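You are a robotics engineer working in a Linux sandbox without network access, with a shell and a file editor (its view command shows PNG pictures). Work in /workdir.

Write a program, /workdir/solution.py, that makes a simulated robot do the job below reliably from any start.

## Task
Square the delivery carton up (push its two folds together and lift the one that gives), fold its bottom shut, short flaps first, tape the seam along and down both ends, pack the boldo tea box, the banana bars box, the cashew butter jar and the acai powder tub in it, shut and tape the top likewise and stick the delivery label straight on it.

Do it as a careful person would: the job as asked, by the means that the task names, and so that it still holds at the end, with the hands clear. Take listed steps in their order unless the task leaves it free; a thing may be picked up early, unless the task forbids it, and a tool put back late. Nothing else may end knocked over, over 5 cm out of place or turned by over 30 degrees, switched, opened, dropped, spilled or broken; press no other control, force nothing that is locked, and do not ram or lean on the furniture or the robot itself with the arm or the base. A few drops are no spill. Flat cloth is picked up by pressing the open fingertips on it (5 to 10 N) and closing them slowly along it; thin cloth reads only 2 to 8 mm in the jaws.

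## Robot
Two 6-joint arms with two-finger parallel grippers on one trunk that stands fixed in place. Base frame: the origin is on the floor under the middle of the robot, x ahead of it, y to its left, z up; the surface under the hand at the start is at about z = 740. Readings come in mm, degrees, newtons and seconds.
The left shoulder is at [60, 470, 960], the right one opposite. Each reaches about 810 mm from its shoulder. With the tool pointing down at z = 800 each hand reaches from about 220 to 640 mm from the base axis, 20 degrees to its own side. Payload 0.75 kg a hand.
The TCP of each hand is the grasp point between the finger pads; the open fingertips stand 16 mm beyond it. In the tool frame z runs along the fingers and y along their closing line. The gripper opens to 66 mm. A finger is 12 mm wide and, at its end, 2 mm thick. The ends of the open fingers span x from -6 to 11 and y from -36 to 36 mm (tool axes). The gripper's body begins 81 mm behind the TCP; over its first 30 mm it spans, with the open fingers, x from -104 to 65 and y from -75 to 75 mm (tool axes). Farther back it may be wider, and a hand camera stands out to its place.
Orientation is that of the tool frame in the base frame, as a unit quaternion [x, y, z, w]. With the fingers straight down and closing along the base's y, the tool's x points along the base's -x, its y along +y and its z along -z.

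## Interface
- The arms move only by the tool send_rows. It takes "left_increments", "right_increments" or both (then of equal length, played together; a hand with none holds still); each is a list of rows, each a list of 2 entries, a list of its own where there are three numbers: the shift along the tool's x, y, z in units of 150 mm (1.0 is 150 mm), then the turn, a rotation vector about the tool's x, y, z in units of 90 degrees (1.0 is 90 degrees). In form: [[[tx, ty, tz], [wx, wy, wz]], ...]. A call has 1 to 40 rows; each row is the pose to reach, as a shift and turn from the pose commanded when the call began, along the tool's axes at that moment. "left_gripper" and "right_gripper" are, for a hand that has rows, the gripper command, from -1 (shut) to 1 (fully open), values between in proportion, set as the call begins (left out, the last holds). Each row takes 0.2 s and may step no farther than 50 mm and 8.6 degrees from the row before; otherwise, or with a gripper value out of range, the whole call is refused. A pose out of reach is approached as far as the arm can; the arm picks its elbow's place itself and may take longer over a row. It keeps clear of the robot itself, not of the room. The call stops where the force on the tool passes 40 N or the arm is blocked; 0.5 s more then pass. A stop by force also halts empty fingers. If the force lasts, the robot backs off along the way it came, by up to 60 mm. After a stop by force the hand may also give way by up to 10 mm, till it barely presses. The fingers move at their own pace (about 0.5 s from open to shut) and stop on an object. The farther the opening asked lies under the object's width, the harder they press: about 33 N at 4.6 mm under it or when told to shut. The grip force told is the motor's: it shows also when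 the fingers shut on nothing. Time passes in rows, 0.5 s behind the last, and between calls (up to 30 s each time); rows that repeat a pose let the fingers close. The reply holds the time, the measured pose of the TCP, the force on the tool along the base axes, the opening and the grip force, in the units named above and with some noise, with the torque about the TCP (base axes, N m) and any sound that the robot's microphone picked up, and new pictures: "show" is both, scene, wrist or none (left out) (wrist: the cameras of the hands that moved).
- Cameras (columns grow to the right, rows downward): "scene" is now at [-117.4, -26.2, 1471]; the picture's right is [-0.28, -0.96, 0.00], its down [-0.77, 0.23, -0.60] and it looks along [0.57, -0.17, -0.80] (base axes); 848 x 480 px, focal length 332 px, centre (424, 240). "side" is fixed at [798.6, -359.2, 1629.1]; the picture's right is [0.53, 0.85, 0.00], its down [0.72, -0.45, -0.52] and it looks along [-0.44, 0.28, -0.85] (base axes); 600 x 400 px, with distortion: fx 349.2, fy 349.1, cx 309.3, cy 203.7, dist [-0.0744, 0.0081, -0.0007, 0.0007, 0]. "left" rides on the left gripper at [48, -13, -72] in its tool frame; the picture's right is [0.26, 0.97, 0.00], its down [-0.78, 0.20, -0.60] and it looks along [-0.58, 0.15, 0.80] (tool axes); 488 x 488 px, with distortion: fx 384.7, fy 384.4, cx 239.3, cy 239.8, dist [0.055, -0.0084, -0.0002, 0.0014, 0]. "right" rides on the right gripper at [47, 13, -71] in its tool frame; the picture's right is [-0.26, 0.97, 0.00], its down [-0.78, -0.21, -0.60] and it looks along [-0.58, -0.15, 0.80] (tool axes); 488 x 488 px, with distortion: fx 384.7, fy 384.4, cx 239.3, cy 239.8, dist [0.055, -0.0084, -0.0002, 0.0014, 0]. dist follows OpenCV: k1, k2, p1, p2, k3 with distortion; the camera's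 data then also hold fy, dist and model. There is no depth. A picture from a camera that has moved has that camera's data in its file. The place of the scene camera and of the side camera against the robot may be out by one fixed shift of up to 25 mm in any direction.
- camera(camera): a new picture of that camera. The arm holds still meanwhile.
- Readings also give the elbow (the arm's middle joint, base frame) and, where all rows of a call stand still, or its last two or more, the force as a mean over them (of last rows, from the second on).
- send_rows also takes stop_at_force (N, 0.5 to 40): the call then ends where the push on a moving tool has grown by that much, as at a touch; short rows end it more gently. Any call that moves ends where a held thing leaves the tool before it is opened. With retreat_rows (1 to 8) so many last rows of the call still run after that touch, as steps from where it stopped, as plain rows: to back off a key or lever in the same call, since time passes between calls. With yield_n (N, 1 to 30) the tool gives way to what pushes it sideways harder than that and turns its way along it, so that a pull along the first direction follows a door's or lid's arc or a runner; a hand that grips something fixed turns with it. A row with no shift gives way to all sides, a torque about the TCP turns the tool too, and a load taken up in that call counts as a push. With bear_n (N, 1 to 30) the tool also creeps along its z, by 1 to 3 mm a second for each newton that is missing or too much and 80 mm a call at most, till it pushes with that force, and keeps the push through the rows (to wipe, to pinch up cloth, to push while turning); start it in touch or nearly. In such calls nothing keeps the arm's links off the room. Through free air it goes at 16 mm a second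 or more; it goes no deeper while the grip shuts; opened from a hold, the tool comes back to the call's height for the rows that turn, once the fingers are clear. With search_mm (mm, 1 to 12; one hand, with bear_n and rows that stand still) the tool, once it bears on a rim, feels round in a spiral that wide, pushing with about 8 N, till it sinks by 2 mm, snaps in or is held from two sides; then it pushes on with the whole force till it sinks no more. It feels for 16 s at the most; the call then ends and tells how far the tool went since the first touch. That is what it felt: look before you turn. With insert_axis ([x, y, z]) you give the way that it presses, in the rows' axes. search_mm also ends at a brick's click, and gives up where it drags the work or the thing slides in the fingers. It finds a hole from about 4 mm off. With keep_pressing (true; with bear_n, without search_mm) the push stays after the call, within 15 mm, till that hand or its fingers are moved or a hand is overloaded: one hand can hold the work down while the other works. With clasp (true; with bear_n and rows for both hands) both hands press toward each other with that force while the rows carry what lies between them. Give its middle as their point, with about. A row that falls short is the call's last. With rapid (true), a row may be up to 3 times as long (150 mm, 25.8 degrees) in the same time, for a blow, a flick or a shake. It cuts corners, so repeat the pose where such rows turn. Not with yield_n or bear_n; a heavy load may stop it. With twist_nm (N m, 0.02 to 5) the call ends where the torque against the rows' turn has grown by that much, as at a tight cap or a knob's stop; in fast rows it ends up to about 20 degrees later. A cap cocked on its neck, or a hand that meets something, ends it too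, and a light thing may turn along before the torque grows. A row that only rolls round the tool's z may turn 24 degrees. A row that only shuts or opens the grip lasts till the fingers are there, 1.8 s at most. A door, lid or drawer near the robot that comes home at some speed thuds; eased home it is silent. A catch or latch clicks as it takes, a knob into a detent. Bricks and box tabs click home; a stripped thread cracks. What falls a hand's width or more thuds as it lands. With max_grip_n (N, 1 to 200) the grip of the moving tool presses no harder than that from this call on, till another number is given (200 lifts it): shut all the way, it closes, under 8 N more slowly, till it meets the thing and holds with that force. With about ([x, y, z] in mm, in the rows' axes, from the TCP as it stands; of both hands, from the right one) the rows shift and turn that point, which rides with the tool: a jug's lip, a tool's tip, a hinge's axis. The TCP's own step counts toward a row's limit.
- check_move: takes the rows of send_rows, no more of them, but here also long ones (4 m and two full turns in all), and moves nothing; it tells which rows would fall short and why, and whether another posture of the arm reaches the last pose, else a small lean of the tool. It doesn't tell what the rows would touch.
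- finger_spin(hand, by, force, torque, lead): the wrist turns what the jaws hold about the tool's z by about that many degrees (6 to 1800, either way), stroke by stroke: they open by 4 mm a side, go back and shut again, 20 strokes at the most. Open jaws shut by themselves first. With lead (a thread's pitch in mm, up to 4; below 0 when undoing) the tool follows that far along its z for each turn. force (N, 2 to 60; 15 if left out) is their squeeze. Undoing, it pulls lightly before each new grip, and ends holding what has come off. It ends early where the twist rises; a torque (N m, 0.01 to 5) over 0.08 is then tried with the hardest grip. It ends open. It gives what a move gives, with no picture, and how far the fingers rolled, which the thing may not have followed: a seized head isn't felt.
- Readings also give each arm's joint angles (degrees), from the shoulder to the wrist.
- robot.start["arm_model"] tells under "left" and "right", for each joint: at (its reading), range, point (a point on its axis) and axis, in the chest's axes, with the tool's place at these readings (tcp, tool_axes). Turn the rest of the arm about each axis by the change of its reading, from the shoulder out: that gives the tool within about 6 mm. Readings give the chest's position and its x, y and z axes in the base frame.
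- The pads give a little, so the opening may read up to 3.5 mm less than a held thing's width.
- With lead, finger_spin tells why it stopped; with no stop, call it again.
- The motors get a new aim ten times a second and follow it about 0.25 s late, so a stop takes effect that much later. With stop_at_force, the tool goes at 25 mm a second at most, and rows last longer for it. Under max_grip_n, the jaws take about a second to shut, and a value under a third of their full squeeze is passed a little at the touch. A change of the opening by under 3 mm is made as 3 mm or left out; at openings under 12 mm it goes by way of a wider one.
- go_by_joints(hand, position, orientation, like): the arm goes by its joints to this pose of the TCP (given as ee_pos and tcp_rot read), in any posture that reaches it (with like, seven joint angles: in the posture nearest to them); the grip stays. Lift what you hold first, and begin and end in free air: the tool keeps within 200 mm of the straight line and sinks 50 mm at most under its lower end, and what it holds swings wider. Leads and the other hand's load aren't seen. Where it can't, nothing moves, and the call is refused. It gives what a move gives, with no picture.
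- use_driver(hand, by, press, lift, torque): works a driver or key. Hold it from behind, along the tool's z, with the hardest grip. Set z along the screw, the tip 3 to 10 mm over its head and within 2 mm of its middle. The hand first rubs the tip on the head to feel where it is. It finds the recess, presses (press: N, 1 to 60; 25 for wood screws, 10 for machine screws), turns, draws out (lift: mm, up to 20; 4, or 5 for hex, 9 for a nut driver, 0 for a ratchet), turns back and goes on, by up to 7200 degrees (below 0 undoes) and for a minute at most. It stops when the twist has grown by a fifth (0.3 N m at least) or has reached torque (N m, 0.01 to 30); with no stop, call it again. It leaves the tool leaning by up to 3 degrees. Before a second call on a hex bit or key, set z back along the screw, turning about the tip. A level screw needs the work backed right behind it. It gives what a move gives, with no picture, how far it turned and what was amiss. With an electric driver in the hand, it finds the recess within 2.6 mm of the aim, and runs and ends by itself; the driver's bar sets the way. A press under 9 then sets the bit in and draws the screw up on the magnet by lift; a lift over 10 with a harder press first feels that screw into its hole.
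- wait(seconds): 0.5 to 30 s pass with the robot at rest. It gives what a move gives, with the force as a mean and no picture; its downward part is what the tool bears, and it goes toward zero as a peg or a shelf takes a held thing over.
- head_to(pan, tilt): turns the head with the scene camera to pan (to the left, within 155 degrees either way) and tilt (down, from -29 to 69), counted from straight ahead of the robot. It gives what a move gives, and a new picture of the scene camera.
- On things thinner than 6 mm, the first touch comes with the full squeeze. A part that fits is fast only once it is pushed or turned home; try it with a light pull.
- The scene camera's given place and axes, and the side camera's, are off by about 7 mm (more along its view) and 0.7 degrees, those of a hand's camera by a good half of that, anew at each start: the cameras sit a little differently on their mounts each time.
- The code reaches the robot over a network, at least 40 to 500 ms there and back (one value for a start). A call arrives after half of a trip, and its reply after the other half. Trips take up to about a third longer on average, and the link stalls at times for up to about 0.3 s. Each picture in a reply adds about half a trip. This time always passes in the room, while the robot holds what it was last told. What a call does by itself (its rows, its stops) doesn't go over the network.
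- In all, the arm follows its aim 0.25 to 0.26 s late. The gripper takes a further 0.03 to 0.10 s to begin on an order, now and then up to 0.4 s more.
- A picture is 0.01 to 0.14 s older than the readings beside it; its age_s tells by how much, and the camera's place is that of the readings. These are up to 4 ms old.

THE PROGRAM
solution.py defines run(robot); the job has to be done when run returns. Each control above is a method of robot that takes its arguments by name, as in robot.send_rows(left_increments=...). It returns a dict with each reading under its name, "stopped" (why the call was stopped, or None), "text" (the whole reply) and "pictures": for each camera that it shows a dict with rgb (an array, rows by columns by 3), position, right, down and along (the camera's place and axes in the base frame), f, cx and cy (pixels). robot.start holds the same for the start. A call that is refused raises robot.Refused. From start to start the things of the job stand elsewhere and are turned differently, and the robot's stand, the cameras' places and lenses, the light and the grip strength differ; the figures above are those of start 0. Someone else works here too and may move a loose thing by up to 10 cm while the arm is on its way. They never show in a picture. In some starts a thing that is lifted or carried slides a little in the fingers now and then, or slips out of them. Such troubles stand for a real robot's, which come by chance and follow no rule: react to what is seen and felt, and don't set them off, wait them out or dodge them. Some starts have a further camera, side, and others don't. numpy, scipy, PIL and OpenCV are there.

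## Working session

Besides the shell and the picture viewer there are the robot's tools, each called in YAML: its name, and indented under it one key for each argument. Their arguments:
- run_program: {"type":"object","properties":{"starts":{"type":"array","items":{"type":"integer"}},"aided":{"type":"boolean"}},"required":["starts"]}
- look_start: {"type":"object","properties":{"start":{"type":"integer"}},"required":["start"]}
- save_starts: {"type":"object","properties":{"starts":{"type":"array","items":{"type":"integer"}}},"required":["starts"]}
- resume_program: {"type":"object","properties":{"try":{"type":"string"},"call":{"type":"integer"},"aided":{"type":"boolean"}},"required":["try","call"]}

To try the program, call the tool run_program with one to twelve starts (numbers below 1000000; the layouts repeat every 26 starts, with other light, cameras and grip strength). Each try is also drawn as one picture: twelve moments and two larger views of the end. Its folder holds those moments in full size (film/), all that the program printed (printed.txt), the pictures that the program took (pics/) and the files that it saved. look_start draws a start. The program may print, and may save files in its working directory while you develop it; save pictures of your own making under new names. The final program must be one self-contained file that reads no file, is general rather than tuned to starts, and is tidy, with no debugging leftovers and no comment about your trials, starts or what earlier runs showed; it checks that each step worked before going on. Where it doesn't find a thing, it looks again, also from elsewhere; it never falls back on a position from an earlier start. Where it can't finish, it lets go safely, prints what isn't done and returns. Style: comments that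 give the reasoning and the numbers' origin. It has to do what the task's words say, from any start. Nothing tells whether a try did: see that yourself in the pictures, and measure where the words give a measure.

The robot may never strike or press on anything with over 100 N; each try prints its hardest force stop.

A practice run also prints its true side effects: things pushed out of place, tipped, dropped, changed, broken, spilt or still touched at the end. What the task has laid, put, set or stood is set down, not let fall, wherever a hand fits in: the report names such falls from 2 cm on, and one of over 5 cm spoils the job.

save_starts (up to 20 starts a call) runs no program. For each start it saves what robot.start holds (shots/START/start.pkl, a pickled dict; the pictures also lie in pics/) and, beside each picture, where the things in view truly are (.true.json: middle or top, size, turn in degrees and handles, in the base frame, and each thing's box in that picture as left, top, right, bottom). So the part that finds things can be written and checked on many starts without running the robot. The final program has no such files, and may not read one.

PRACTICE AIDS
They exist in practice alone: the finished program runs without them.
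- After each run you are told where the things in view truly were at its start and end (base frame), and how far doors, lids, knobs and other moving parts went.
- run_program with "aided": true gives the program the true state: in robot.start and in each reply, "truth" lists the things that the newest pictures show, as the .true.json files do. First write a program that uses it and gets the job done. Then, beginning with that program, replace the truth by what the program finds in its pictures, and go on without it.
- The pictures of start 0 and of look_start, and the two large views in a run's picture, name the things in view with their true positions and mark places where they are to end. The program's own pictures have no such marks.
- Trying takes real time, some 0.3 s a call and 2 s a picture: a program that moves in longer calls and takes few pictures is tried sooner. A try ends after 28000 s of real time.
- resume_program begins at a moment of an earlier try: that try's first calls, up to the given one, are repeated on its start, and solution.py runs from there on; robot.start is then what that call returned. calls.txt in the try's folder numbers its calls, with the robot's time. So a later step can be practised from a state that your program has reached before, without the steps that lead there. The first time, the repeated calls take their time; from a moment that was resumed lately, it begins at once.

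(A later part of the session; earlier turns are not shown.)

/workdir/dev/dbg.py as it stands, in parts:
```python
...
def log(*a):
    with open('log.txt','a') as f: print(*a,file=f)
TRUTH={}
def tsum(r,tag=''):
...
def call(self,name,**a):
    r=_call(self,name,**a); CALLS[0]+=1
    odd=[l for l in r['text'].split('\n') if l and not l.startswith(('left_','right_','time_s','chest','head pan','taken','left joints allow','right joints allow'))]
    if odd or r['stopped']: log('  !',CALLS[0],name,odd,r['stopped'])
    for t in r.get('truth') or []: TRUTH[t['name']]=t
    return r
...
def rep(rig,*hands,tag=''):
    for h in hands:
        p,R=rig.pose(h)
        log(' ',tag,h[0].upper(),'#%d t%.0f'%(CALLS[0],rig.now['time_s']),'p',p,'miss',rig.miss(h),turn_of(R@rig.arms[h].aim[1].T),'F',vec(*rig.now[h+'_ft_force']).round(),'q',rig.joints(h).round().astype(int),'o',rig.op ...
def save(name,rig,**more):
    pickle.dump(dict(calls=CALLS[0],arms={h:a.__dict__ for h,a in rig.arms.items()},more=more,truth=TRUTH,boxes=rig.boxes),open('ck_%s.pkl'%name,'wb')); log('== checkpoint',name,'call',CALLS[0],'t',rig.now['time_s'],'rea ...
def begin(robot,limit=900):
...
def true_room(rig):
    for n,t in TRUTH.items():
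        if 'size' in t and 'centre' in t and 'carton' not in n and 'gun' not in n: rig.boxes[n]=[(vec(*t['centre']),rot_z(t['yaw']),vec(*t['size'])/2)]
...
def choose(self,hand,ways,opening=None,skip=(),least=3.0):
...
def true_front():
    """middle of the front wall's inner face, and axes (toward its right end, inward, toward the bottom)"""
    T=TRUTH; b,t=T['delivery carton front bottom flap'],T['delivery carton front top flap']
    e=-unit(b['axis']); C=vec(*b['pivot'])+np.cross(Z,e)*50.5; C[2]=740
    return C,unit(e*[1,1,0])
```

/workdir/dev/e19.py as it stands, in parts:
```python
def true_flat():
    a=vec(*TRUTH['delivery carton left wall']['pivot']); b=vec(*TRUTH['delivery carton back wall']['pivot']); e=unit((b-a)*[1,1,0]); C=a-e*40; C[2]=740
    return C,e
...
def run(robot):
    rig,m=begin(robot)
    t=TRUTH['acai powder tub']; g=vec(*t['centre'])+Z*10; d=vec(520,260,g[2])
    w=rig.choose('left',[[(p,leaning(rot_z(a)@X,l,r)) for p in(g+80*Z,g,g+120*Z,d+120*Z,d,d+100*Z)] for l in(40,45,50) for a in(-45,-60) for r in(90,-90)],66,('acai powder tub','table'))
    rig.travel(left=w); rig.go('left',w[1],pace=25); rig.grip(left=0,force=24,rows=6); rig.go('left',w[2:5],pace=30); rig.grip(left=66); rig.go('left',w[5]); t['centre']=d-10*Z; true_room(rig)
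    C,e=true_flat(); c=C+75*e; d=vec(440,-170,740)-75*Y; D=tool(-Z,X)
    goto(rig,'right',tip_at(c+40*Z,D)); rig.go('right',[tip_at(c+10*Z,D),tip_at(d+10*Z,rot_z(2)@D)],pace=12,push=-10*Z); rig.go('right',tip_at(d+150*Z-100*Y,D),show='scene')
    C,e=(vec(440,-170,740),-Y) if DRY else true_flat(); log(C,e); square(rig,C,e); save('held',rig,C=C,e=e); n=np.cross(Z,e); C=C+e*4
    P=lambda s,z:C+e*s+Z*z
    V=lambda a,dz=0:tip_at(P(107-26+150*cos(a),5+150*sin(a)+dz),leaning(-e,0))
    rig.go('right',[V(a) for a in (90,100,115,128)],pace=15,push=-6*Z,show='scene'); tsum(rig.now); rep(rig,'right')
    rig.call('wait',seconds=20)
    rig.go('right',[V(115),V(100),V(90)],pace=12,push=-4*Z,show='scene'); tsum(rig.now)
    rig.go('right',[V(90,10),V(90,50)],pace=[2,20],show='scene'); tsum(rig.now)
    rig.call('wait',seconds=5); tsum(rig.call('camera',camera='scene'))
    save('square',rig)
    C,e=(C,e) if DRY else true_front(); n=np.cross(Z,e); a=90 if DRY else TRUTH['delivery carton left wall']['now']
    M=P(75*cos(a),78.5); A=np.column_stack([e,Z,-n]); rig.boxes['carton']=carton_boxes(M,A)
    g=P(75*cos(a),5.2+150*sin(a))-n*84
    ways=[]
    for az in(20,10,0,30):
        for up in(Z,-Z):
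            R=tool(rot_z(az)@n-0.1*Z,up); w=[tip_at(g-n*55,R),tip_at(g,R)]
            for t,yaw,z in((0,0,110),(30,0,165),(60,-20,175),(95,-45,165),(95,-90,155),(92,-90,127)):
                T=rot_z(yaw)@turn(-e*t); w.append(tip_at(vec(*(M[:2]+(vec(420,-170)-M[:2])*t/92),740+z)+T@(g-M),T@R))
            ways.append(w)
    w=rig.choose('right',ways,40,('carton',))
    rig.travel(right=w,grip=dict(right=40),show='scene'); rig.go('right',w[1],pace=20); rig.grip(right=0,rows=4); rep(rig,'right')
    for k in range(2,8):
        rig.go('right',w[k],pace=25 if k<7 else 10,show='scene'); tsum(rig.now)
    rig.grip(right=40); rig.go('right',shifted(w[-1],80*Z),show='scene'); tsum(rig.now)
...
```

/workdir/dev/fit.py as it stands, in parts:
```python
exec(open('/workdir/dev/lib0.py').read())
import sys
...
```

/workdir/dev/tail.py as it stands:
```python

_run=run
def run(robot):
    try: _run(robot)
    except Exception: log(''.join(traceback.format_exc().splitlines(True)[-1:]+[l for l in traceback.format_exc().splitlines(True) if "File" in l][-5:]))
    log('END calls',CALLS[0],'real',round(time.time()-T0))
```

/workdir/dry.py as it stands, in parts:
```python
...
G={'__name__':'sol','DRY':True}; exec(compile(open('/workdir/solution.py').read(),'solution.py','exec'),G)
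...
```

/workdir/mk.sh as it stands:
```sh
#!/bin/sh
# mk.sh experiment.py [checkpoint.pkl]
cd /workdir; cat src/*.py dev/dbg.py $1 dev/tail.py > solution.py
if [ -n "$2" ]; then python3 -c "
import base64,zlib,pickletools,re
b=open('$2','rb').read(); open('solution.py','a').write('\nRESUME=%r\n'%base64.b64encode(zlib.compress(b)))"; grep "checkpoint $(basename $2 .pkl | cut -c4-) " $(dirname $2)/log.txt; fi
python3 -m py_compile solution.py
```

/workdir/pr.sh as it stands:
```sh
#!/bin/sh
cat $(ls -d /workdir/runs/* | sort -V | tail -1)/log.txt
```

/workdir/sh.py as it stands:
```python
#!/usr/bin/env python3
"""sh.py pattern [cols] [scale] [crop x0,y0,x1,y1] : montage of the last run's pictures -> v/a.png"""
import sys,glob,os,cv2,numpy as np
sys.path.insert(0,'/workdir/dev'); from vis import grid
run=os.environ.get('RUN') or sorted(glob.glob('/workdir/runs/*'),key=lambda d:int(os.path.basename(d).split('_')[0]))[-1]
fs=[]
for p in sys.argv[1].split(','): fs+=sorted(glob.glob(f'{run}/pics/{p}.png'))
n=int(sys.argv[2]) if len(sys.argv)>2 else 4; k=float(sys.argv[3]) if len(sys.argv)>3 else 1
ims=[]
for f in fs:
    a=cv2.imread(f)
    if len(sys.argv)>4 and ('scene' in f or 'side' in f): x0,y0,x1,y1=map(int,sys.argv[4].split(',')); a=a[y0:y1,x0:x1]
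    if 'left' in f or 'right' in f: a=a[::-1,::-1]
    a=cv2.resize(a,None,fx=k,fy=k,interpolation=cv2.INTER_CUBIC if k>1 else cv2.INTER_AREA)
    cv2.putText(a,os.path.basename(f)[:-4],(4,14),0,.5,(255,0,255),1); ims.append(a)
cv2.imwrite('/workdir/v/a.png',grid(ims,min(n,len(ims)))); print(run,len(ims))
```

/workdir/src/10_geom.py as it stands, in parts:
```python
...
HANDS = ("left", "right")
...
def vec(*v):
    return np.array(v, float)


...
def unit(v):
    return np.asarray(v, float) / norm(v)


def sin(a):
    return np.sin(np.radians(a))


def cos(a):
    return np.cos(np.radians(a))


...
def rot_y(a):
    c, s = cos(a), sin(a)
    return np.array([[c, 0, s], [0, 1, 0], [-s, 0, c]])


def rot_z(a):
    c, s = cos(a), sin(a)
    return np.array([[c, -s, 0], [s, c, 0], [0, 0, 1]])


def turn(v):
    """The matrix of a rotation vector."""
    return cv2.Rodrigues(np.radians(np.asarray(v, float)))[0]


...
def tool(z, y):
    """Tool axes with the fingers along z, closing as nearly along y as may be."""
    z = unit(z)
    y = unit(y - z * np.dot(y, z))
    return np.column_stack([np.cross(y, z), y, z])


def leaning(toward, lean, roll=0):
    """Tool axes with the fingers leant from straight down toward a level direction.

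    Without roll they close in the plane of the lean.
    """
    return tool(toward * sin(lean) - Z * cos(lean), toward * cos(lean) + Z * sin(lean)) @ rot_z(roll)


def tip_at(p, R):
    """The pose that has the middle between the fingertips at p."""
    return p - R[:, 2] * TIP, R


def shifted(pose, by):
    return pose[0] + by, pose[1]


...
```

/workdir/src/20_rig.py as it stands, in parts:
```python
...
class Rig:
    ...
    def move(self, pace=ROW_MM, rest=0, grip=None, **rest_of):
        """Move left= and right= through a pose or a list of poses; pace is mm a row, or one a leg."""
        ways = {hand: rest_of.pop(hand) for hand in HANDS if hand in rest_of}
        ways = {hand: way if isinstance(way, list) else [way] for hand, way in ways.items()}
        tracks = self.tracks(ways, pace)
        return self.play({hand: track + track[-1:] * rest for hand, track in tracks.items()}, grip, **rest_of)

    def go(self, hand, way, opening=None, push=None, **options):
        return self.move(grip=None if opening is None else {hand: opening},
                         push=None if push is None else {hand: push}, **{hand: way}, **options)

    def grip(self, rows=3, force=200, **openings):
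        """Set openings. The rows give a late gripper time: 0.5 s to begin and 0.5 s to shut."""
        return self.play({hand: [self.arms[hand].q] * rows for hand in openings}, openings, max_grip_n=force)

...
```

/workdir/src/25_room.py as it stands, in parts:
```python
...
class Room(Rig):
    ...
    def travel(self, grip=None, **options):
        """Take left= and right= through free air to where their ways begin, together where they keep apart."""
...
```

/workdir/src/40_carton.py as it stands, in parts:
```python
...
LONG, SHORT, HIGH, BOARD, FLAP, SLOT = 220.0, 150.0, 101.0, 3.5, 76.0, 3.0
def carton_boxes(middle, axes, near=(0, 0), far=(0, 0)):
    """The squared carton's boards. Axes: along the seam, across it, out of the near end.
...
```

```bash
cd /workdir && sed -i "s/g=vec(\*t\['centre'\])+Z\*10; d=vec(520,260/g=vec(*t['centre'])+Z*22; d=vec(520,260/; s/t\['centre'\]=d-10\*Z/t['centre']=d-22*Z/" dev/e19.py; ./mk.sh dev/e19.py runs/027_start0/ck_parked.pkl; ./dry.py
```

```text
== checkpoint parked call 8 t 14.5 real 30
  gaps left 10 of 12 [-19. -19. -16. -16.  -8.  -8.  -2.   0.]
    label feeder [ 73.   0. 113. 119.  72. 104.]
sol.Trouble: the left hand has no room or reach for its next move
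  File "solution.py", line 730, in run
  File "solution.py", line 698, in run
  File "solution.py", line 649, in choose
  File "solution.py", line 452, in choose

END calls 8 real 0
```

```bash
cd /workdir && cat > /tmp/p.py <<'EOF'
import sys; sys.path.insert(0,'/workdir/dev'); from ed import *
cut('dev/e19.py',"    t=TRUTH['acai","    C,e=true_flat(); c=",'''    t=TRUTH['acai powder tub']; g=vec(*t['centre'])+Z*10; d=vec(640,-20,g[2])
    w=rig.choose('right',[[(p,leaning(rot_z(a)@X,l,r)) for p in(g+60*Z,g,g+20*Z,d+20*Z,d,d+70*Z)] for l in(40,45,50) for a in(40,25) for r in(90,-90)],66,('acai powder tub','table'))
    rig.travel(right=w); rig.go('right',w[1],pace=25); rig.grip(right=0,force=24,rows=6); rig.go('right',w[2:5],pace=30); rig.grip(right=66); rig.go('right',w[5]); t['centre']=d-10*Z; true_room(rig)
''')
EOF
python3 /tmp/p.py; ./mk.sh dev/e19.py runs/027_start0/ck_parked.pkl; ./dry.py
```

```text
== checkpoint parked call 8 t 14.5 real 30
  gaps right 0 of 12 []
['x', 'x', 'x', 'x', 'x', 'x']
sol.Trouble: the right hand has no room or reach for its next move
  File "solution.py", line 730, in run
  File "solution.py", line 698, in run
  File "solution.py", line 649, in choose
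  File "solution.py", line 452, in choose

END calls 8 real 0
```

```bash
cd /workdir && sed -i "s/d=vec(640,-20,g/d=vec(612,-50,g/" dev/e19.py; ./mk.sh dev/e19.py runs/027_start0/ck_parked.pkl; ./dry.py
```

```text
== checkpoint parked call 8 t 14.5 real 30
  gaps right 14 of 12 [-10. -10. -10. -10.  -9.  -9.  -9.  -9.]
    leaflet [45. 45. 45. -9. -9. -9.]
sol.Trouble: the right hand has no room or reach for its next move
  File "solution.py", line 730, in run
  File "solution.py", line 698, in run
  File "solution.py", line 649, in choose
  File "solution.py", line 452, in choose

END calls 8 real 0
```

```bash
cd /workdir && sed -i "s/d=vec(612,-50,g/d=vec(598,-30,g/; s/('acai powder tub','table')/('acai powder tub','table','leaflet')/; s/vec(440,-170,740)/vec(430,-180,740)/g" dev/e19.py; ./mk.sh dev/e19.py runs/027_start0/ck_parked.pkl; ./dry.py
```

```text
== checkpoint parked call 8 t 14.5 real 30
  chose right [3] of 12 gap 21 [ 43.  45.  71. -25.  28.  37.]
  chose right [0] of 1 gap 29 [ 33.  23. 113.   0.  44. 123.]
[ 430. -180.  740.] [-0. -1. -0.]
  chose left [4] of 10 gap 21 [  50.   47.   80. -126.  -17.   23.]
  gaps right 1 of 1 [1.]
    gun [ 23.   1. 107. 243.]
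sol.Trouble: the right hand has no room or reach for its next move
  File "solution.py", line 730, in run
  File "solution.py", line 702, in run
  File "solution.py", line 685, in square
  File "solution.py", line 649, in choose
  File "solution.py", line 452, in choose

END calls 17 real 0
```

```bash
cd /workdir && sed -i "s/vec(430,-180,740)/vec(430,-160,740)/g" dev/e19.py; ./mk.sh dev/e19.py runs/027_start0/ck_parked.pkl; ./dry.py
```

```text
== checkpoint parked call 8 t 14.5 real 30
  chose right [3] of 12 gap 21 [ 43.  45.  71. -25.  28.  37.]
  chose right [0] of 1 gap 29 [ 33.  23. 113.   0.  44. 123.]
[ 430. -160.  740.] [-0. -1. -0.]
  chose left [4] of 10 gap 14 [  49.   45.   85. -117.  -16.   13.]
  chose right [0] of 1 gap 11 [-14.  28. 113.  48.  61. -46.]
== checkpoint held call 27 t 43.2 real 1
== checkpoint square call 33 t 78.2 real 1
  gaps right 4 of 8 [-15. -15. -15. -13.]
    platform [-13.  36.  50. 141. 140. 137. 141. 140.]
sol.Trouble: the right hand has no room or reach for its next move
  File "solution.py", line 730, in run
  File "solution.py", line 721, in run
  File "solution.py", line 649, in choose
  File "solution.py", line 452, in choose

END calls 33 real 1
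```

```bash
cd /workdir && sed -i "s/w=\[tip_at(g-n\*55,R)/w=[tip_at(g-n*55,tool(rot_z(az)@n-0.4*Z,up))/" dev/e19.py; ./mk.sh dev/e19.py runs/027_start0/ck_parked.pkl; ./dry.py | tail -4
```

```text
== checkpoint parked call 8 t 14.5 real 30
  chose right [5] of 8 gap 7 [ 84.  17. 130. -83.  69.  55.]
== checkpoint flipped call 44 t 99.20000000000002 real 1
END calls 44 real 1
```

resume_program:
  try: "027_start0"
  call: 8
  aided: true

```text
start 0: the program ran to its end; ended at 112 s after 36 calls; force stops 0; side effects: none; picture: runs/033_start0/film.png
truly, at the start (base frame, mm): boldo tea box middle [259.0, 185.0, 770.0], turned 67.0 degrees; delivery carton inside top [339.0, -188.0, 818.0], turned -92.0 degrees; banana bars box middle [415.0, 50.0, 761.0], turned -15.0 degrees; cashew butter jar middle [389.0, 217.0, 773.0], turned 52.0 degrees; acai powder tub middle [558.0, -55.0, 777.0], turned 93.0 degrees; delivery label middle [535.0, 95.0, 815.0], turned -87.0 degrees; label feeder middle [561.0, 96.0, 777.0], turned -87.0 degrees; delivery carton back wall middle [379.0, -339.0, 751.0], turned to 178.0 degrees (shut 90.0, open 0.0); delivery carton back top flap middle [467.0, -342.0, 751.0], turned to 0.0 degrees (shut 90.0, open 0.0); delivery carton back bottom flap middle [290.0, -336.0, 751.0], turned to 0.0 degrees (shut 90.0, open 0.0); delivery carton left bottom flap middle [300.0, -152.0, 748.0], turned to 0.0 degrees (shut 90.0, open 0.0); delivery carton left wall middle [385.0, -154.0, 748.0], turned to 2.0 degrees (shut 90.0, open 0.0); delivery carton front top flap middle [472.0, -193.0, 742.0], turned to 0.0 degrees (shut 90.0, open 0.0); delivery carton front bottom flap middle [295.0, -187.0, 742.0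], turned to 0.0 degrees (shut 90.0, open 0.0); delivery carton left top flap middle [470.0, -157.0, 748.0], turned to 0.0 degrees (shut 90.0, open 0.0); leaflet middle [736.0, -259.0, 873.0], turned -87.0 degrees
truly, at the end (base frame, mm): delivery carton middle [430.0, -85.0, 866.0], turned -179.0 degrees; boldo tea box middle [259.0, 185.0, 770.0], turned 67.0 degrees; delivery carton inside top [432.0, -161.0, 911.0], turned -179.0 degrees; banana bars box middle [428.0, 299.0, 761.0], turned -15.0 degrees; cashew butter jar middle [389.0, 217.0, 773.0], turned 52.0 degrees; acai powder tub middle [600.0, -35.0, 777.0], turned 92.0 degrees; delivery label middle [535.0, 95.0, 815.0], turned -87.0 degrees; delivery carton back bottom flap middle [417.0, -239.0, 955.0], turned to -1.3 degrees (shut 90.0, open 0.0); delivery carton right bottom flap middle [311.0, -164.0, 951.0], turned to 0.0 degrees (shut 90.0, open 0.0); delivery carton left bottom flap middle [535.0, -159.0, 951.0], turned to -0.0 degrees (shut 90.0, open 0.0); delivery carton back wall middle [417.0, -238.0, 866.0], turned to 96.5 degrees (shut 90.0, open 0.0); delivery carton front bottom flap middle [430.0, -85.0, 955.0], turned to 0.0 degrees (shut 90.0, open 0.0); delivery carton right wall middle [311.0, -164.0, 866.0], turned to 83.5 degrees (shut 90.0, open 0.0); delivery carton left wall middle [535.0, -159.0, 866.0], turned to 83.5 degrees (shut 90.0, open 0.0); label feeder middle [561.0, 96.0, 777.0], turned -87.0 degrees; delivery carton back top flap middle [417.0, -238.0, 778.0], turned to 0.0 degrees (shut 90.0, open 0.0)
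truly, parts that move: delivery carton back wall turns from 90 (shut) to 0 (open) degrees: 178 at the start, 51 to 178 on the way, 96.5 at the end; delivery carton back top flap turns from 90 (shut) to 0 (open) degrees: 0 at the start, 0 to 0 on the way, 0 at the end; delivery carton back bottom flap turns from 90 (shut) to 0 (open) degrees: 0 at the start, -3 to 0.9 on the way, -1.3 at the end; delivery carton left bottom flap turns from 90 (shut) to 0 (open) degrees: 0 at the start, 0 to 0 on the way, -0 at the end; delivery carton left wall turns from 90 (shut) to 0 (open) degrees: 2 at the start, 2 to 129 on the way, 83.5 at the end; delivery carton front top flap turns from 90 (shut) to 0 (open) degrees: 0 at the start, 0 to 0.1 on the way, 0.1 at the end; delivery carton front bottom flap turns from 90 (shut) to 0 (open) degrees: 0 at the start, 0 to 0 on the way, 0 at the end; delivery carton left top flap turns from 90 (shut) to 0 (open) degrees: 0 at the start, 0 to 0 on the way, -0 at the end
```

```bash
cd /workdir && ./pr.sh; ./sh.py '*scene' 5 1 300,60,600,320
```

```text
[ 427.9 -160.   740. ] [ 0. -1.  0.]
  TRUE  in[381, -162, 818] y-89 W=16 B:l0,r0,f0,b0 T:l0,r?,f0,b0 
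== checkpoint held call 27 t 57.2 real 93
  TRUE  in[382, -165, 818] y-88 C[426, -164, 742] y-88 tilt0 W=128 B:l?,r0,f0,b0 T:l?,r0,f0,b0 
   R #28 t60 p [ 426.9 -151.9  879.1] miss [-0.8  0.7 -0.1] [-0.1 -0.2 -0.1] F [-7. -5.  4.] q [41 31 80  0 69 39] o 50.0
  TRUE  in[380, -169, 819] y-88 C[425, -167, 742] y-88 tilt0 W=91 B:l?,r0,f0,b0 T:l0,r?,f0,b0 
  TRUE  in[380, -169, 818] y-88 C[425, -167, 742] y-88 tilt0 W=83 B:l0,r0,f?,b0 T:l0,r?,f?,b0 
  TRUE  in[380, -169, 818] y-88 C[425, -167, 742] y-88 tilt0 W=83 B:l0,r0,f?,b0 T:l0,r?,f?,b0 
== checkpoint square call 33 t 90.8 real 162
   R #36 t99 p [ 325.1 -178.3  896.9] miss [0.3 0.6 1. ] [ 0.1 -0.5  0.4] F [-1. -5.  6.] q [  77   28  133 -102   80   71] o 2.5
  TRUE  in[371, -170, 844] y-88 C[406, -170, 763] y-88 tilt7 W=83 B:l0,r0,f0,b0 T:l0,r?,f?,b0 
  TRUE  in[373, -169, 927] y-88 C[362, -171, 839] y-88 tilt37 W=83 B:l0,r0,f0,b0 T:l0,r?,f?,b0 
  TRUE  in[397, -158, 957] y-108 C[348, -143, 884] y-108 tilt65 W=83 B:l0,r0,f0,b0 T:l?,r0,f?,b0 
  TRUE  in[428, -169, 954] y-134 C[369, -112, 921] y-134 tilt98 W=83 B:l0,r0,f0,b-2 T:l?,r0,f?,b0 
  TRUE  in[432, -174, 944] y-178 C[429, -92, 910] y-178 tilt98 W=83 B:l0,r0,f0,b-2 T:l?,r0,f?,b0 
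  TRUE  in[432, -172, 917] y-179 C[430, -92, 878] y-179 tilt94 W=83 B:l0,r0,f0,b-2 T:l?,r0,f?,b0 
  TRUE  in[432, -161, 911] y-179 C[430, -85, 866] y-179 tilt90 W=83 B:l0,r0,f0,b-1 T:l?,r?,f?,b0 
== checkpoint flipped call 44 t 112.0 real 215
END calls 44 real 215
/workdir/runs/033_start0 15
```

View /workdir/v/a.png

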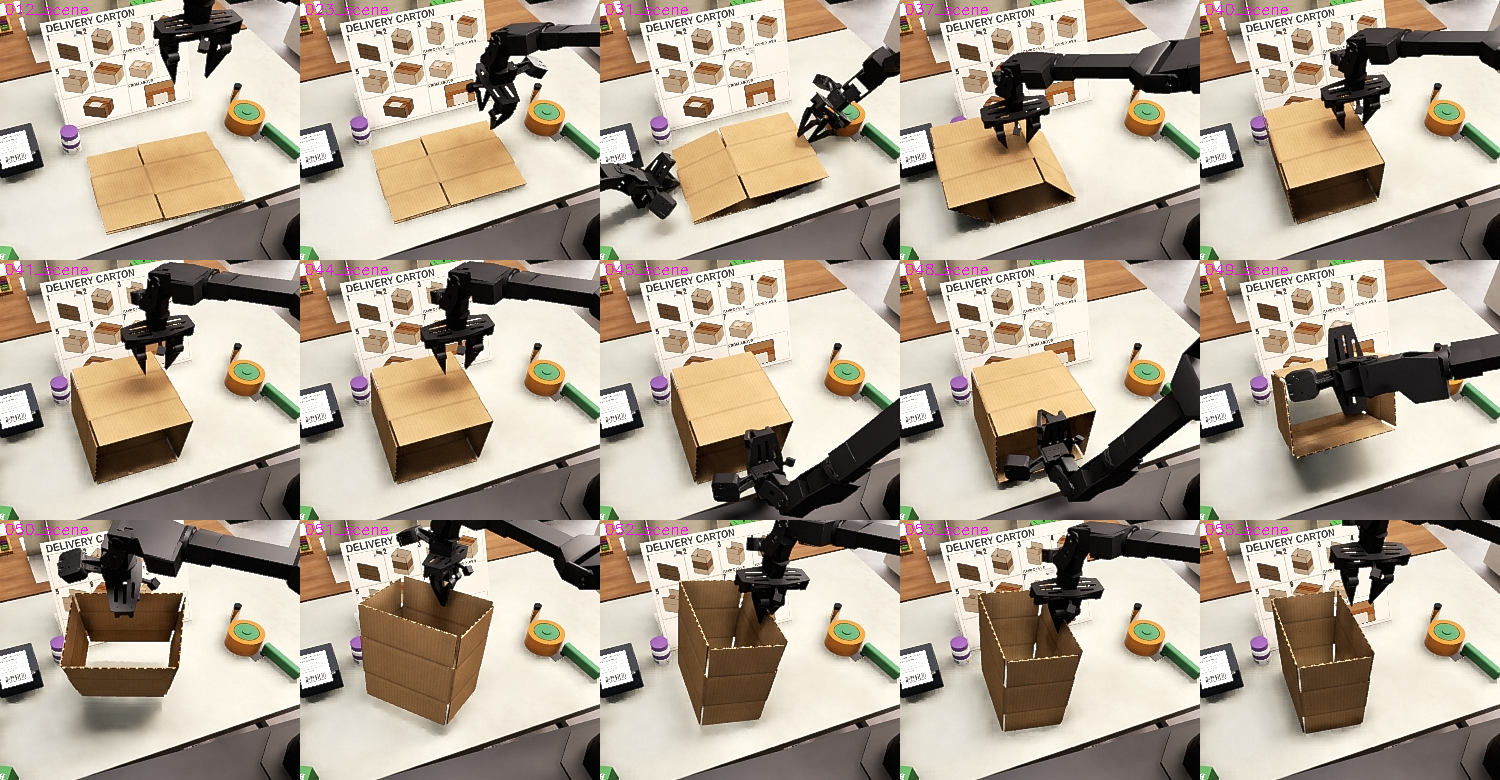

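```bash
cd /workdir && cat > dev/fl.py <<'EOF'
def true_stand(end='bottom'):
    T=TRUTH; f,b=(vec(*T['delivery carton %s %s flap'%(w,end)]['pivot']) for w in('front','back'))
    e=unit(vec(*T['delivery carton back %s flap'%end]['axis'])*[1,1,0]); e=e*np.sign(e[0])
    return (f+b)/2-Z*50.5,np.column_stack([e,np.cross(Z,e),Z])
def flap_frame(M,A,quarter,a):
    """hinge, and axes (outer normal, along the hinge, toward the free edge)"""
    wall=A@rot_z(90*quarter); long=quarter%2
    return M+wall@vec((SHORT if long else LONG)/2,0,HIGH/2-BOARD*(1-long)),wall@rot_y(-a)
def fold_short(rig,M,A,quarter,upto=120,hold=0,hand='right'):
    ways=[]
    for lean in(0,10,-10,20,-20):
        for roll in(1,-1):
            def at(a,b,opening,lean,up=0):
                H,F=flap_frame(M,A,quarter,a); G=flap_frame(M,A,quarter,b)[1]
                R=tool(G@vec(0,sin(lean),-cos(lean)),roll*G[:,0])
                return tip_at(H+F@vec(BOARD,0,55)-G[:,0]*opening/2+up*Z,R)
            ways.append([at(0,0,3.5,lean,50)]+[at(a,a,3.5,lean*k) for a,k in((0,1),(17,1),(34,1),(50,1))]+[at(a,b,30,lean*k) for a,b,k in((50,35,.7),(70,20,.3),(90,5,0),(105,0,0),(upto,0,0))]+[at(90,0,30,0,50)])
    w=rig.choose(hand,ways,30,('carton',))
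    rig.travel(**{hand:w},grip={hand:30}); rig.go(hand,w[1],pace=20); rig.grip(**{hand:0},rows=3)
    rig.go(hand,w[2:5],pace=10,show='scene'); rep(rig,hand); tsum(rig.now)
    rig.grip(**{hand:30},rows=2)
    rig.go(hand,w[5:10],pace=10,show='scene'); rep(rig,hand); tsum(rig.now)
    if hold: rig.call('wait',seconds=hold)
    rig.go(hand,w[10],pace=15,show='scene'); tsum(rig.now)
EOF
cat dev/fl.py > dev/e20.py; cat >> dev/e20.py <<'EOF'
def run(robot):
    rig,m=begin(robot)
    C,e=(vec(425,-167,740),-Y) if DRY else true_front(); n=np.cross(Z,e); a=83
    P=lambda s,z:C+e*s+Z*z
    M=P(75*cos(a),78.5); A=np.column_stack([e,Z,-n]); rig.boxes['carton']=carton_boxes(M,A)
    g=P(75*cos(a),5.2+150*sin(a))-n*84
    ways=[]
    for az in(20,10,0,30):
        for up in(Z,-Z):
            R=tool(rot_z(az)@n-0.1*Z,up); w=[tip_at(g-n*55,tool(rot_z(az)@n-0.4*Z,up)),tip_at(g,R)]
            for t,yaw,z in((0,0,110),(30,0,165),(60,-20,175),(90,-55,165),(90,-112,155),(89,-112,126)):
                T=rot_z(yaw)@turn(-e*t); w.append(tip_at(vec(*(M[:2]+(vec(435,-125)-M[:2])*t/90),740+z)+T@(g-M),T@R))
            ways.append(w)
    w=rig.choose('right',ways,40,('carton',))
    rig.travel(right=w,grip=dict(right=40)); rig.go('right',w[1],pace=20); rig.grip(right=0,rows=4)
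    rig.go('right',w[2:],pace=[25]*5+[8])
    rig.grip(right=40); rig.go('right',shifted(w[-1],80*Z),show='scene'); tsum(rig.now)
    M,A=(vec(435,-125,866),rot_z(-20)) if DRY else true_stand(); log(M,A[:,0]); rig.boxes['carton']=carton_boxes(M,A)
    save('flipped',rig,M=M,A=A)
    fold_short(rig,M,A,0,hold=10); M,A=(M,A) if DRY else true_stand(); fold_short(rig,M,A,2,hold=10)
    M,A=(M,A) if DRY else true_stand(); rig.boxes['carton']=carton_boxes(M,A,(70,0))
    save('short',rig,M=M,A=A)
    W={}
    for hand,q in(('left',1),('right',3)):
        ways=[]
        for lean in(45,55):
            for roll in(90,-90):
                R=leaning(-flap_frame(M,A,q,0)[1][:,0],lean,roll); at=lambda a,off=0:tip_at(flap_frame(M,A,q,a)[0]+flap_frame(M,A,q,a)[1]@vec(BOARD+4+off,0,52),R)
                ways.append([at(0,25)]+[at(a) for a in(0,15,30,45,60,75,88)])
        W[hand]=rig.choose(hand,ways,50,('carton',)+HANDS)
    rig.travel(**W,grip=dict(left=50,right=50))
    for k in(1,3,5,7):
        rig.move(**{h:w[k:k+2] for h,w in W.items()},pace=7,show='scene'); rep(rig,*HANDS); tsum(rig.now)
    save('long',rig,M=M,A=A)
EOF
./mk.sh dev/e20.py runs/033_start0/ck_square.pkl; ./dry.py
```

```text
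== checkpoint square call 33 t 90.8 real 162
  chose right [5] of 8 gap 5 [ 85.  16. 133. -83.  69.  57.]
[ 435. -125.  866.] [ 0.9 -0.3  0. ]
== checkpoint flipped call 39 t 17.2 real 0
  chose right [7] of 10 gap 62 [ 28.  34.  48.  13.  84. -42.]
  chose right [4] of 10 gap 94 [ 54.  14.  77.   3.  79. -17.]
== checkpoint short call 55 t 67.80000000000001 real 1
  gaps left 0 of 4 []
['x', 'x', 'x', 'x', 'x', 'x', 'x', 'x']
sol.Trouble: the left hand has no room or reach for its next move
  File "solution.py", line 735, in run
  File "solution.py", line 727, in run
  File "solution.py", line 649, in choose
  File "solution.py", line 452, in choose

END calls 55 real 1
```

```bash
cd /workdir && cat > /tmp/p.py <<'EOF'
import sys; sys.path.insert(0,'/workdir/dev'); from ed import *
sub('dev/e20.py',"vec(BOARD+4+off,0,52),R)","vec(BOARD+4+off,0,52)-A[:,0]*60,R)")
EOF
python3 /tmp/p.py; ./mk.sh dev/e20.py runs/033_start0/ck_square.pkl; ./dry.py | tail -5
```

```text
== checkpoint square call 33 t 90.8 real 162
  chose left [3] of 4 gap 113 [  36.   36.   68. -122.  -69.   87.]
  chose right [3] of 4 gap 139 [  24.  -12.  137.   77.   37. -104.]
== checkpoint long call 60 t 77.4 real 1
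END calls 60 real 1
```

resume_program:
  try: "033_start0"
  call: 33
  aided: true

```text
start 0: the program ran to its end; ended at 168 s after 26 calls; force stops 0; side effects: ord carton back bottom is still touched; ord carton front bottom is still touched; picture: runs/034_start0/film.png
truly, at the start (base frame, mm): boldo tea box middle [259.0, 185.0, 770.0], turned 67.0 degrees; delivery carton inside top [339.0, -188.0, 818.0], turned -92.0 degrees; banana bars box middle [415.0, 50.0, 761.0], turned -15.0 degrees; cashew butter jar middle [389.0, 217.0, 773.0], turned 52.0 degrees; acai powder tub middle [558.0, -55.0, 777.0], turned 93.0 degrees; delivery label middle [535.0, 95.0, 815.0], turned -87.0 degrees; label feeder middle [561.0, 96.0, 777.0], turned -87.0 degrees; delivery carton back wall middle [379.0, -339.0, 751.0], turned to 178.0 degrees (shut 90.0, open 0.0); delivery carton back top flap middle [467.0, -342.0, 751.0], turned to 0.0 degrees (shut 90.0, open 0.0); delivery carton back bottom flap middle [290.0, -336.0, 751.0], turned to 0.0 degrees (shut 90.0, open 0.0); delivery carton left bottom flap middle [300.0, -152.0, 748.0], turned to 0.0 degrees (shut 90.0, open 0.0); delivery carton left wall middle [385.0, -154.0, 748.0], turned to 2.0 degrees (shut 90.0, open 0.0); delivery carton front top flap middle [472.0, -193.0, 742.0], turned to 0.0 degrees (shut 90.0, open 0.0); delivery carton front bottom flap middle [295.0, -187.0, 742.0], turned to 0.0 degrees (shut 90.0, open 0.0); delivery carton left top flap middle [470.0, -157.0, 748.0], turned to 0.0 degrees (shut 90.0, open 0.0); leaflet middle [736.0, -259.0, 873.0], turned -87.0 degrees
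truly, at the end (base frame, mm): delivery carton middle [470.0, -46.0, 866.0], turned 168.0 degrees; boldo tea box middle [259.0, 185.0, 770.0], turned 67.0 degrees; delivery carton inside top [453.0, -120.0, 911.0], turned 168.0 degrees; banana bars box middle [428.0, 299.0, 761.0], turned -15.0 degrees; cashew butter jar middle [389.0, 217.0, 773.0], turned 52.0 degrees; acai powder tub middle [600.0, -35.0, 777.0], turned 92.0 degrees; delivery label middle [535.0, 95.0, 815.0], turned -87.0 degrees; delivery carton front bottom flap middle [469.0, -47.0, 955.0], turned to 2.4 degrees (shut 90.0, open 0.0); delivery carton back bottom flap middle [435.0, -194.0, 955.0], turned to 2.4 degrees (shut 90.0, open 0.0); delivery carton back wall middle [435.0, -195.0, 866.0], turned to 90.7 degrees (shut 90.0, open 0.0); delivery carton right bottom flap middle [378.0, -104.0, 927.0], turned to 68.5 degrees (shut 90.0, open 0.0); delivery carton left bottom flap middle [526.0, -136.0, 925.0], turned to 71.9 degrees (shut 90.0, open 0.0); delivery carton right wall middle [343.0, -96.0, 866.0], turned to 89.3 degrees (shut 90.0, open 0.0); delivery carton back top flap middle [434.0, -196.0, 778.0], turned to -1.0 degrees (shut 90.0, open 0.0); delivery carton left wall middle [561.0, -145.0, 866.0], turned to 89.3 degrees (shut 90.0, open 0.0); delivery carton front top flap middle [469.0, -47.0, 778.0], turned to 1.7 degrees (shut 90.0, open 0.0)
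truly, parts that move: delivery carton back wall turns from 90 (shut) to 0 (open) degrees: 178 at the start, 51 to 178 on the way, 90.7 at the end; delivery carton back top flap turns from 90 (shut) to 0 (open) degrees: 0 at the start, -1 to 1.5 on the way, -1 at the end; delivery carton back bottom flap turns from 90 (shut) to 0 (open) degrees: 0 at the start, -3 to 7.6 on the way, 2.4 at the end; delivery carton left bottom flap turns from 90 (shut) to 0 (open) degrees: 0 at the start, 0 to 120.5 on the way, 71.9 at the end; delivery carton left wall turns from 90 (shut) to 0 (open) degrees: 2 at the start, 2 to 129 on the way, 89.3 at the end; delivery carton front top flap turns from 90 (shut) to 0 (open) degrees: 0 at the start, 0 to 2.1 on the way, 1.7 at the end; delivery carton front bottom flap turns from 90 (shut) to 0 (open) degrees: 0 at the start, -1.3 to 7.5 on the way, 2.4 at the end; delivery carton left top flap turns from 90 (shut) to 0 (open) degrees: 0 at the start, 0 to 0 on the way, 0 at the end
```

```bash
cd /workdir && ./pr.sh; ./sh.py '*scene' 6 1.1 290,40,520,270
```

```text
  TRUE  in[451, -125, 911] y161 C[476, -53, 866] y161 tilt90 W=83 B:l0,r0,f0,b-1 T:l?,r?,f0,b? 
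[ 442.5 -122.   866.5] [ 0.9 -0.3 -0. ]
== checkpoint flipped call 39 t 109.2 real 201
   R #43 t118 p [ 498.5 -147.1  971.5] miss [ 3.6 -0.9 11.6] [-0.9 -0.8  0.8] F [ 4.  2. 15.] q [ 48  18 100 -65  36  12] o 5.0
  TRUE  in[448, -132, 914] y165 C[469, -57, 870] y165 tilt91 W=84 B:l39,r0,f-1,b0 T:l0,r?,f0,b? 
   R #45 t123 p [ 485.4 -137.1  909.4] miss [-0.1 -0.   4.3] [ 0.4 -0.6  0. ] F [-2. -0.  7.] q [ 38  41  57   0  82 -33] o 30.1
  TRUE  in[436, -128, 911] y168 C[452, -53, 866] y168 tilt90 W=87 B:l117,r0,f-1,b0 T:l0,r?,f1,b-1 
  TRUE  in[438, -130, 911] y168 C[454, -55, 866] y168 tilt90 W=87 B:l72,r0,f-1,b0 T:l0,r?,f0,b? 
   R #51 t142 p [ 379.8 -121.5  961.8] miss [ 1.2 -0.6  1.5] [-0.2 -0.3 -0. ] F [-14.  -8.   1.] q [ 32  42  58  42 108 -39] o 2.4
  TRUE  in[444, -127, 912] y171 C[455, -51, 867] y171 tilt90 W=87 B:l72,r47,f-1,b0 T:l?,r0,f?,b0 
   R #53 t147 p [ 394.5 -121.8  911.8] miss [ 4.2 -1.4  6.7] [ 0.8 -0.9 -0.7] F [3. 0. 8.] q [ 46  28  79   0  72 -32] o 30.2
  TRUE  in[453, -128, 911] y172 C[464, -52, 866] y172 tilt90 W=87 B:l71,r114,f-1,b0 T:l?,r0,f0,b1 
  TRUE  in[448, -128, 911] y172 C[459, -52, 866] y172 tilt90 W=87 B:l71,r68,f-1,b0 T:l?,r0,f?,b1 
== checkpoint short call 55 t 159.7 real 319
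   L #57 t165 p [404.7 -30.8 977.6] miss [ 7.7  7.2 -0.8] [ 0.3 -0.2  0.8] F [-8. 11.  0.] q [  43   32   74 -122  -51   96] o 49.8
   R #57 t165 p [ 376.7 -203.7  979.1] miss [ 2.3 -5.3 -1.3] [-0.1  0.2 -0.7] F [-7. -9. -1.] q [ 23  -1 118  53  49 -90] o 50.4
  TRUE  in[447, -129, 911] y171 C[459, -53, 866] y171 tilt90 W=89 B:l71,r68,f5,b5 T:l?,r?,f0,b1 
   L #58 t166 p [435.4 -30.7 966.2] miss [41.8 32.3 -2. ] [ 0.9 -1.7  3.7] F [-6. 22.  3.] q [  41   36   70 -124  -50   97] o 49.6
   R #58 t166 p [ 395.  -200.6  965.8] miss [ 17.1 -27.2  -4.6] [-1.4 -0.8 -2.4] F [-11. -22.   1.] q [ 24   3 116  52  46 -89] o 50.4
  TRUE  in[446, -125, 911] y170 C[460, -49, 866] y170 tilt90 W=89 B:l71,r68,f7,b7 T:l?,r?,f2,b0 
  ! 59 send_rows ['stops so far: 1', 'stopped in row 4 (left hand): the arm was blocked (hand on something outside); the commanded pose is now the measured one'] stopped in row 4 (left hand): the arm was blocked (hand on something outside); the commanded pose is now the measured one
<run_path>.Trouble: a move was stopped: stopped in row 4 (left hand): the arm was blocked (hand on something outside); the commanded pose is now the measured one
  File "solution.py", line 735, in run
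  File "solution.py", line 730, in run
  File "solution.py", line 331, in move
  File "solution.py", line 296, in play
  File "solution.py", line 268, in lose_track

END calls 59 real 340
/workdir/runs/034_start0 11
```

```bash
cd /workdir
cat > dev/fl.py <<'EOF'
def true_stand(end='bottom',old=None):
    if DRY: return old
    T=TRUTH; f,b=(vec(*T['delivery carton %s %s flap'%(w,end)]['pivot']) for w in('front','back'))
    e=unit(vec(*T['delivery carton back %s flap'%end]['axis'])*[1,1,0]); e=e*np.sign(e[0])
    return (f+b)/2-Z*50.5,np.column_stack([e,np.cross(Z,e),Z])
def flap_frame(M,A,quarter,a):
    """hinge, and axes (outer normal, along the hinge, toward the free edge)"""
    wall=A@rot_z(90*quarter); long=quarter%2
    return M+wall@vec((SHORT if long else LONG)/2,0,HIGH/2-BOARD*(1-long)),wall@rot_y(-a)
def set_boxes(rig,M,A,angles,far=(0,0)):
    rig.boxes['carton']=[b for k,b in enumerate(carton_boxes(M,A,far=far)) if k%3!=1]
    for q,a in enumerate(angles):
        H,F=flap_frame(M,A,q,a); rig.boxes['flap%d'%q]=[(H+F@vec(BOARD,0,FLAP)/2,F,vec(BOARD,(LONG if q%2 else SHORT)-2*SLOT,FLAP)/2)]
def fold(rig,hand,M,A,quarter,pinch,upto,along=0,leans=(0,10,-10,20,-20),r=55,opening=30,start=0,keep=False):
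    ways=[]; A2=np.arange(pinch,upto,18.)[1:].tolist()+[upto]
    for lean in leans:
        for roll in(1,-1):
            def at(a,b,gap,lean,up=0):
                H,F=flap_frame(M,A,quarter,a); G=flap_frame(M,A,quarter,b)[1]
                R=tool(G@vec(0,sin(lean),-cos(lean)),roll*G[:,0])
                return tip_at(H+F@vec(BOARD,along,r)-G[:,0]*gap/2+up*Z,R)
            k=lambda a:np.clip((95-a)/(95-pinch),0,1)
            ways.append([at(0,0,3.5,lean,50)]+[at(a,a*1.15,3.5,lean) for a in np.linspace(0,pinch,4)]+[at(pinch,pinch*.8,opening,lean)]+[at(a,pinch*.8*k(a),opening,lean*(1 if keep else k(a))) for a in A2])
    w=rig.choose(hand,ways,opening,('flap%d'%quarter,)+(('flap0','flap2','flap3') if quarter%2 else ()),least=0)
    rig.travel(**{hand:w},grip={hand:opening}); rig.go(hand,w[1],pace=20)
    if pinch:
        rig.grip(**{hand:0},rows=3)
        rig.go(hand,w[2:5],pace=10,show='scene'); rep(rig,hand); tsum(rig.now)
        rig.grip(**{hand:opening},rows=2)
    rig.go(hand,w[5:],pace=10,show='scene'); rep(rig,hand); tsum(rig.now)
    return w
def lift(rig,hand,by=80,**k):
    rig.go(hand,shifted(rig.arms[hand].aim,by*Z),pace=20,**k)
EOF
cat dev/fl.py > dev/e21.py; cat >> dev/e21.py <<'EOF'
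def run(robot):
    rig,m=begin(robot); S=m['M'],m['A']
    set_boxes(rig,*S,(0,0,0,0)); fold(rig,'right',*S,0,38,133,r=48,opening=36); rig.call('wait',seconds=10); lift(rig,'right',100,show='scene'); tsum(rig.now); S=true_stand(old=S)
    set_boxes(rig,*S,(88,0,0,0)); fold(rig,'right',*S,2,38,110); lift(rig,'right',130,show='scene'); tsum(rig.now); S=true_stand(old=S)
    set_boxes(rig,*S,(88,0,57,0)); save('short',rig,S=S); M,A=S; e=A[:,0]
    at=lambda a,off=0:flap_frame(M,A,2,a)[0]+flap_frame(M,A,2,a)[1]@vec(BOARD+3+off,-28,32)
    w=rig.choose('left',[[tip_at(p,leaning(e,l,r)) for p in(at(57,30),at(57),at(75),at(95))] for l in(45,52,60) for r in(90,-90)],0,('flap2','carton'))
    rig.travel(left=w,grip=dict(left=0)); rig.go('left',w[1:],pace=10,push=-6*Z,show='scene'); rep(rig,'left'); tsum(rig.now); S=true_stand(old=S)
    set_boxes(rig,*S,(88,0,90,0)); fold(rig,'right',*S,3,26,90,along=10,r=58); rig.go('right',rig.arms['right'].aim,push=-12*Z); S=true_stand(old=S)
    set_boxes(rig,*S,(90,0,90,90)); rig.go('left',shifted(w[-1],70*Z-40*e))
    fold(rig,'left',*S,1,0,90,along=70,leans=(-45,-52,-60),r=58,opening=36,keep=True); rig.go('left',rig.arms['left'].aim,push=-14*Z)
    lift(rig,'right',100,show='scene'); tsum(rig.now); S=true_stand(old=S); set_boxes(rig,*S,(90,)*4)
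    save('shut',rig,S=S)
EOF
./mk.sh dev/e21.py runs/034_start0/ck_flipped.pkl; ./dry.py
```

```text
== checkpoint flipped call 39 t 109.2 real 201
  gaps right 1 of 10 [-7.]
    flap1 [74. 70. 70. 70. 53. 66. 60. 47. 30. 15.  2. -1.]
    flap3 [66. 30. 24. 11. -7. -3.  4.  9. 14.  9.  8.  8.]
sol.Trouble: the right hand has no room or reach for its next move
  File "solution.py", line 723, in run
  File "solution.py", line 709, in run
  File "solution.py", line 697, in fold
  File "solution.py", line 649, in choose
  File "solution.py", line 452, in choose

END calls 39 real 0
```

```bash
cd /workdir && cat > /tmp/p.py <<'EOF'
import sys; sys.path.insert(0,'/workdir/dev'); from ed import *
sub('dev/fl.py',"    for lean in leans:\n","    for lean,last in itertools.product(leans,(8,-8)):\n","lean*(1 if keep else k(a))","lean if keep else lean*k(a)+last*(1-k(a))",
"[at(0,0,3.5,lean,50)]+[at(a,a*1.15,3.5,lean)","[at(0,12*(pinch>0),3.5,lean,45)]+[at(a,a+6*(pinch>0),3.5,lean)")
EOF
python3 /tmp/p.py; cat > mk.sh <<'EOF'
#!/bin/sh
# mk.sh "experiment.py ..." [checkpoint.pkl]
cd /workdir; cat src/*.py dev/dbg.py $1 dev/tail.py > solution.py
if [ -n "$2" ]; then python3 -c "
import base64,zlib,pickletools,re
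b=open('$2','rb').read(); open('solution.py','a').write('\nRESUME=%r\n'%base64.b64encode(zlib.compress(b)))"; grep "checkpoint $(basename $2 .pkl | cut -c4-) " $(dirname $2)/log.txt; fi
python3 -m py_compile solution.py
EOF
python3 - <<'EOF'
s=open('/workdir/dev/e21.py').read(); open('/workdir/dev/e21.py','w').write(s[s.index('def run'):])
EOF
./mk.sh "dev/fl.py dev/e21.py" runs/034_start0/ck_flipped.pkl; ./dry.py
```

```text
== checkpoint flipped call 39 t 109.2 real 201
  chose right [7] of 20 gap 2 [ 34.  36.  45.  -3.  84. -38.]
sol.Trouble: out of reach: right [ 495. -138.  999.] from [ 39.  52.  30.  -4. 105. -33.]
  File "solution.py", line 709, in run
  File "solution.py", line 706, in lift
  File "solution.py", line 334, in go
  File "solution.py", line 330, in move
  File "solution.py", line 319, in tracks

END calls 46 real 0
```

```bash
cd /workdir && sed -i "s/lift(rig,'right',100,show='scene'); tsum(rig.now); S=true_stand(old=S)\$/lift(rig,'right',55,show='scene'); tsum(rig.now); S=true_stand(old=S)/; s/lift(rig,'right',130/lift(rig,'right',85/" dev/e21.py; ./mk.sh "dev/fl.py dev/e21.py" runs/034_start0/ck_flipped.pkl; ./dry.py
```

```text
== checkpoint flipped call 39 t 109.2 real 201
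  chose right [7] of 20 gap 2 [ 34.  36.  45.  -3.  84. -38.]
sol.Trouble: out of reach: right [ 495. -138.  954.] from [ 39.  52.  30.  -4. 105. -33.]
  File "solution.py", line 709, in run
  File "solution.py", line 706, in lift
  File "solution.py", line 334, in go
  File "solution.py", line 330, in move
  File "solution.py", line 319, in tracks

END calls 46 real 0
```

```bash
cd /workdir && cat > /tmp/p.py <<'EOF'
import sys; sys.path.insert(0,'/workdir/dev'); from ed import *
sub('dev/fl.py',"at(a,pinch*.8*k(a),opening","at(a,pinch*.8*k(a)+end*(1-k(a)),opening","keep=False)","keep=False,end=0)")
sub('dev/e21.py',"r=48,opening=36)","r=48,opening=36,end=18)")
EOF
python3 /tmp/p.py; ./mk.sh "dev/fl.py dev/e21.py" runs/034_start0/ck_flipped.pkl; ./dry.py
```

```text
== checkpoint flipped call 39 t 109.2 real 201
  gaps right 4 of 20 [-9. -8. -8. -6.]
    flap1 [71. 65. 63. 61. 38. 51. 46. 37. 26. 12. -1. -5.]
    flap3 [65. 41. 34. 20.  2.  8.  4. -2. -6. -5. -5. -5.]
sol.Trouble: the right hand has no room or reach for its next move
  File "solution.py", line 723, in run
  File "solution.py", line 709, in run
  File "solution.py", line 697, in fold
  File "solution.py", line 649, in choose
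  File "solution.py", line 452, in choose

END calls 39 real 0
```

```bash
cd /workdir && sed -i "s/least=0)/least=-7)/" dev/fl.py; ./mk.sh "dev/fl.py dev/e21.py" runs/034_start0/ck_flipped.pkl; ./dry.py
```

```text
== checkpoint flipped call 39 t 109.2 real 201
  chose right [5] of 20 gap -6 [ 34.  36.  45.  -3.  84. -38.]
  chose right [0] of 20 gap 11 [ 49.  27.  58.  11.  99. -20.]
== checkpoint short call 54 t 37.99999999999999 real 0
  chose left [4] of 6 gap 24 [ 76.  31.  81. -69.  51. -84.]
  chose right [15] of 20 gap 15 [ 47.  20.  71. -23.  92.  64.]
  chose left [1] of 12 gap 17 [  66.   27.   68.  -38.   57. -120.]
sol.Trouble: out of reach: right [ 453. -127. 1036.] from [ 39.  43.  31.   5. 110.  60.]
  File "solution.py", line 718, in run
  File "solution.py", line 706, in lift
  File "solution.py", line 334, in go
  File "solution.py", line 330, in move
  File "solution.py", line 319, in tracks

END calls 70 real 1
```

```bash
cd /workdir && sed -i "s/lift(rig,'right',100/lift(rig,'right',50/" dev/e21.py; ./mk.sh "dev/fl.py dev/e21.py" runs/034_start0/ck_flipped.pkl; ./dry.py | tail -2
```

```text
== checkpoint flipped call 39 t 109.2 real 201
END calls 71 real 1
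```

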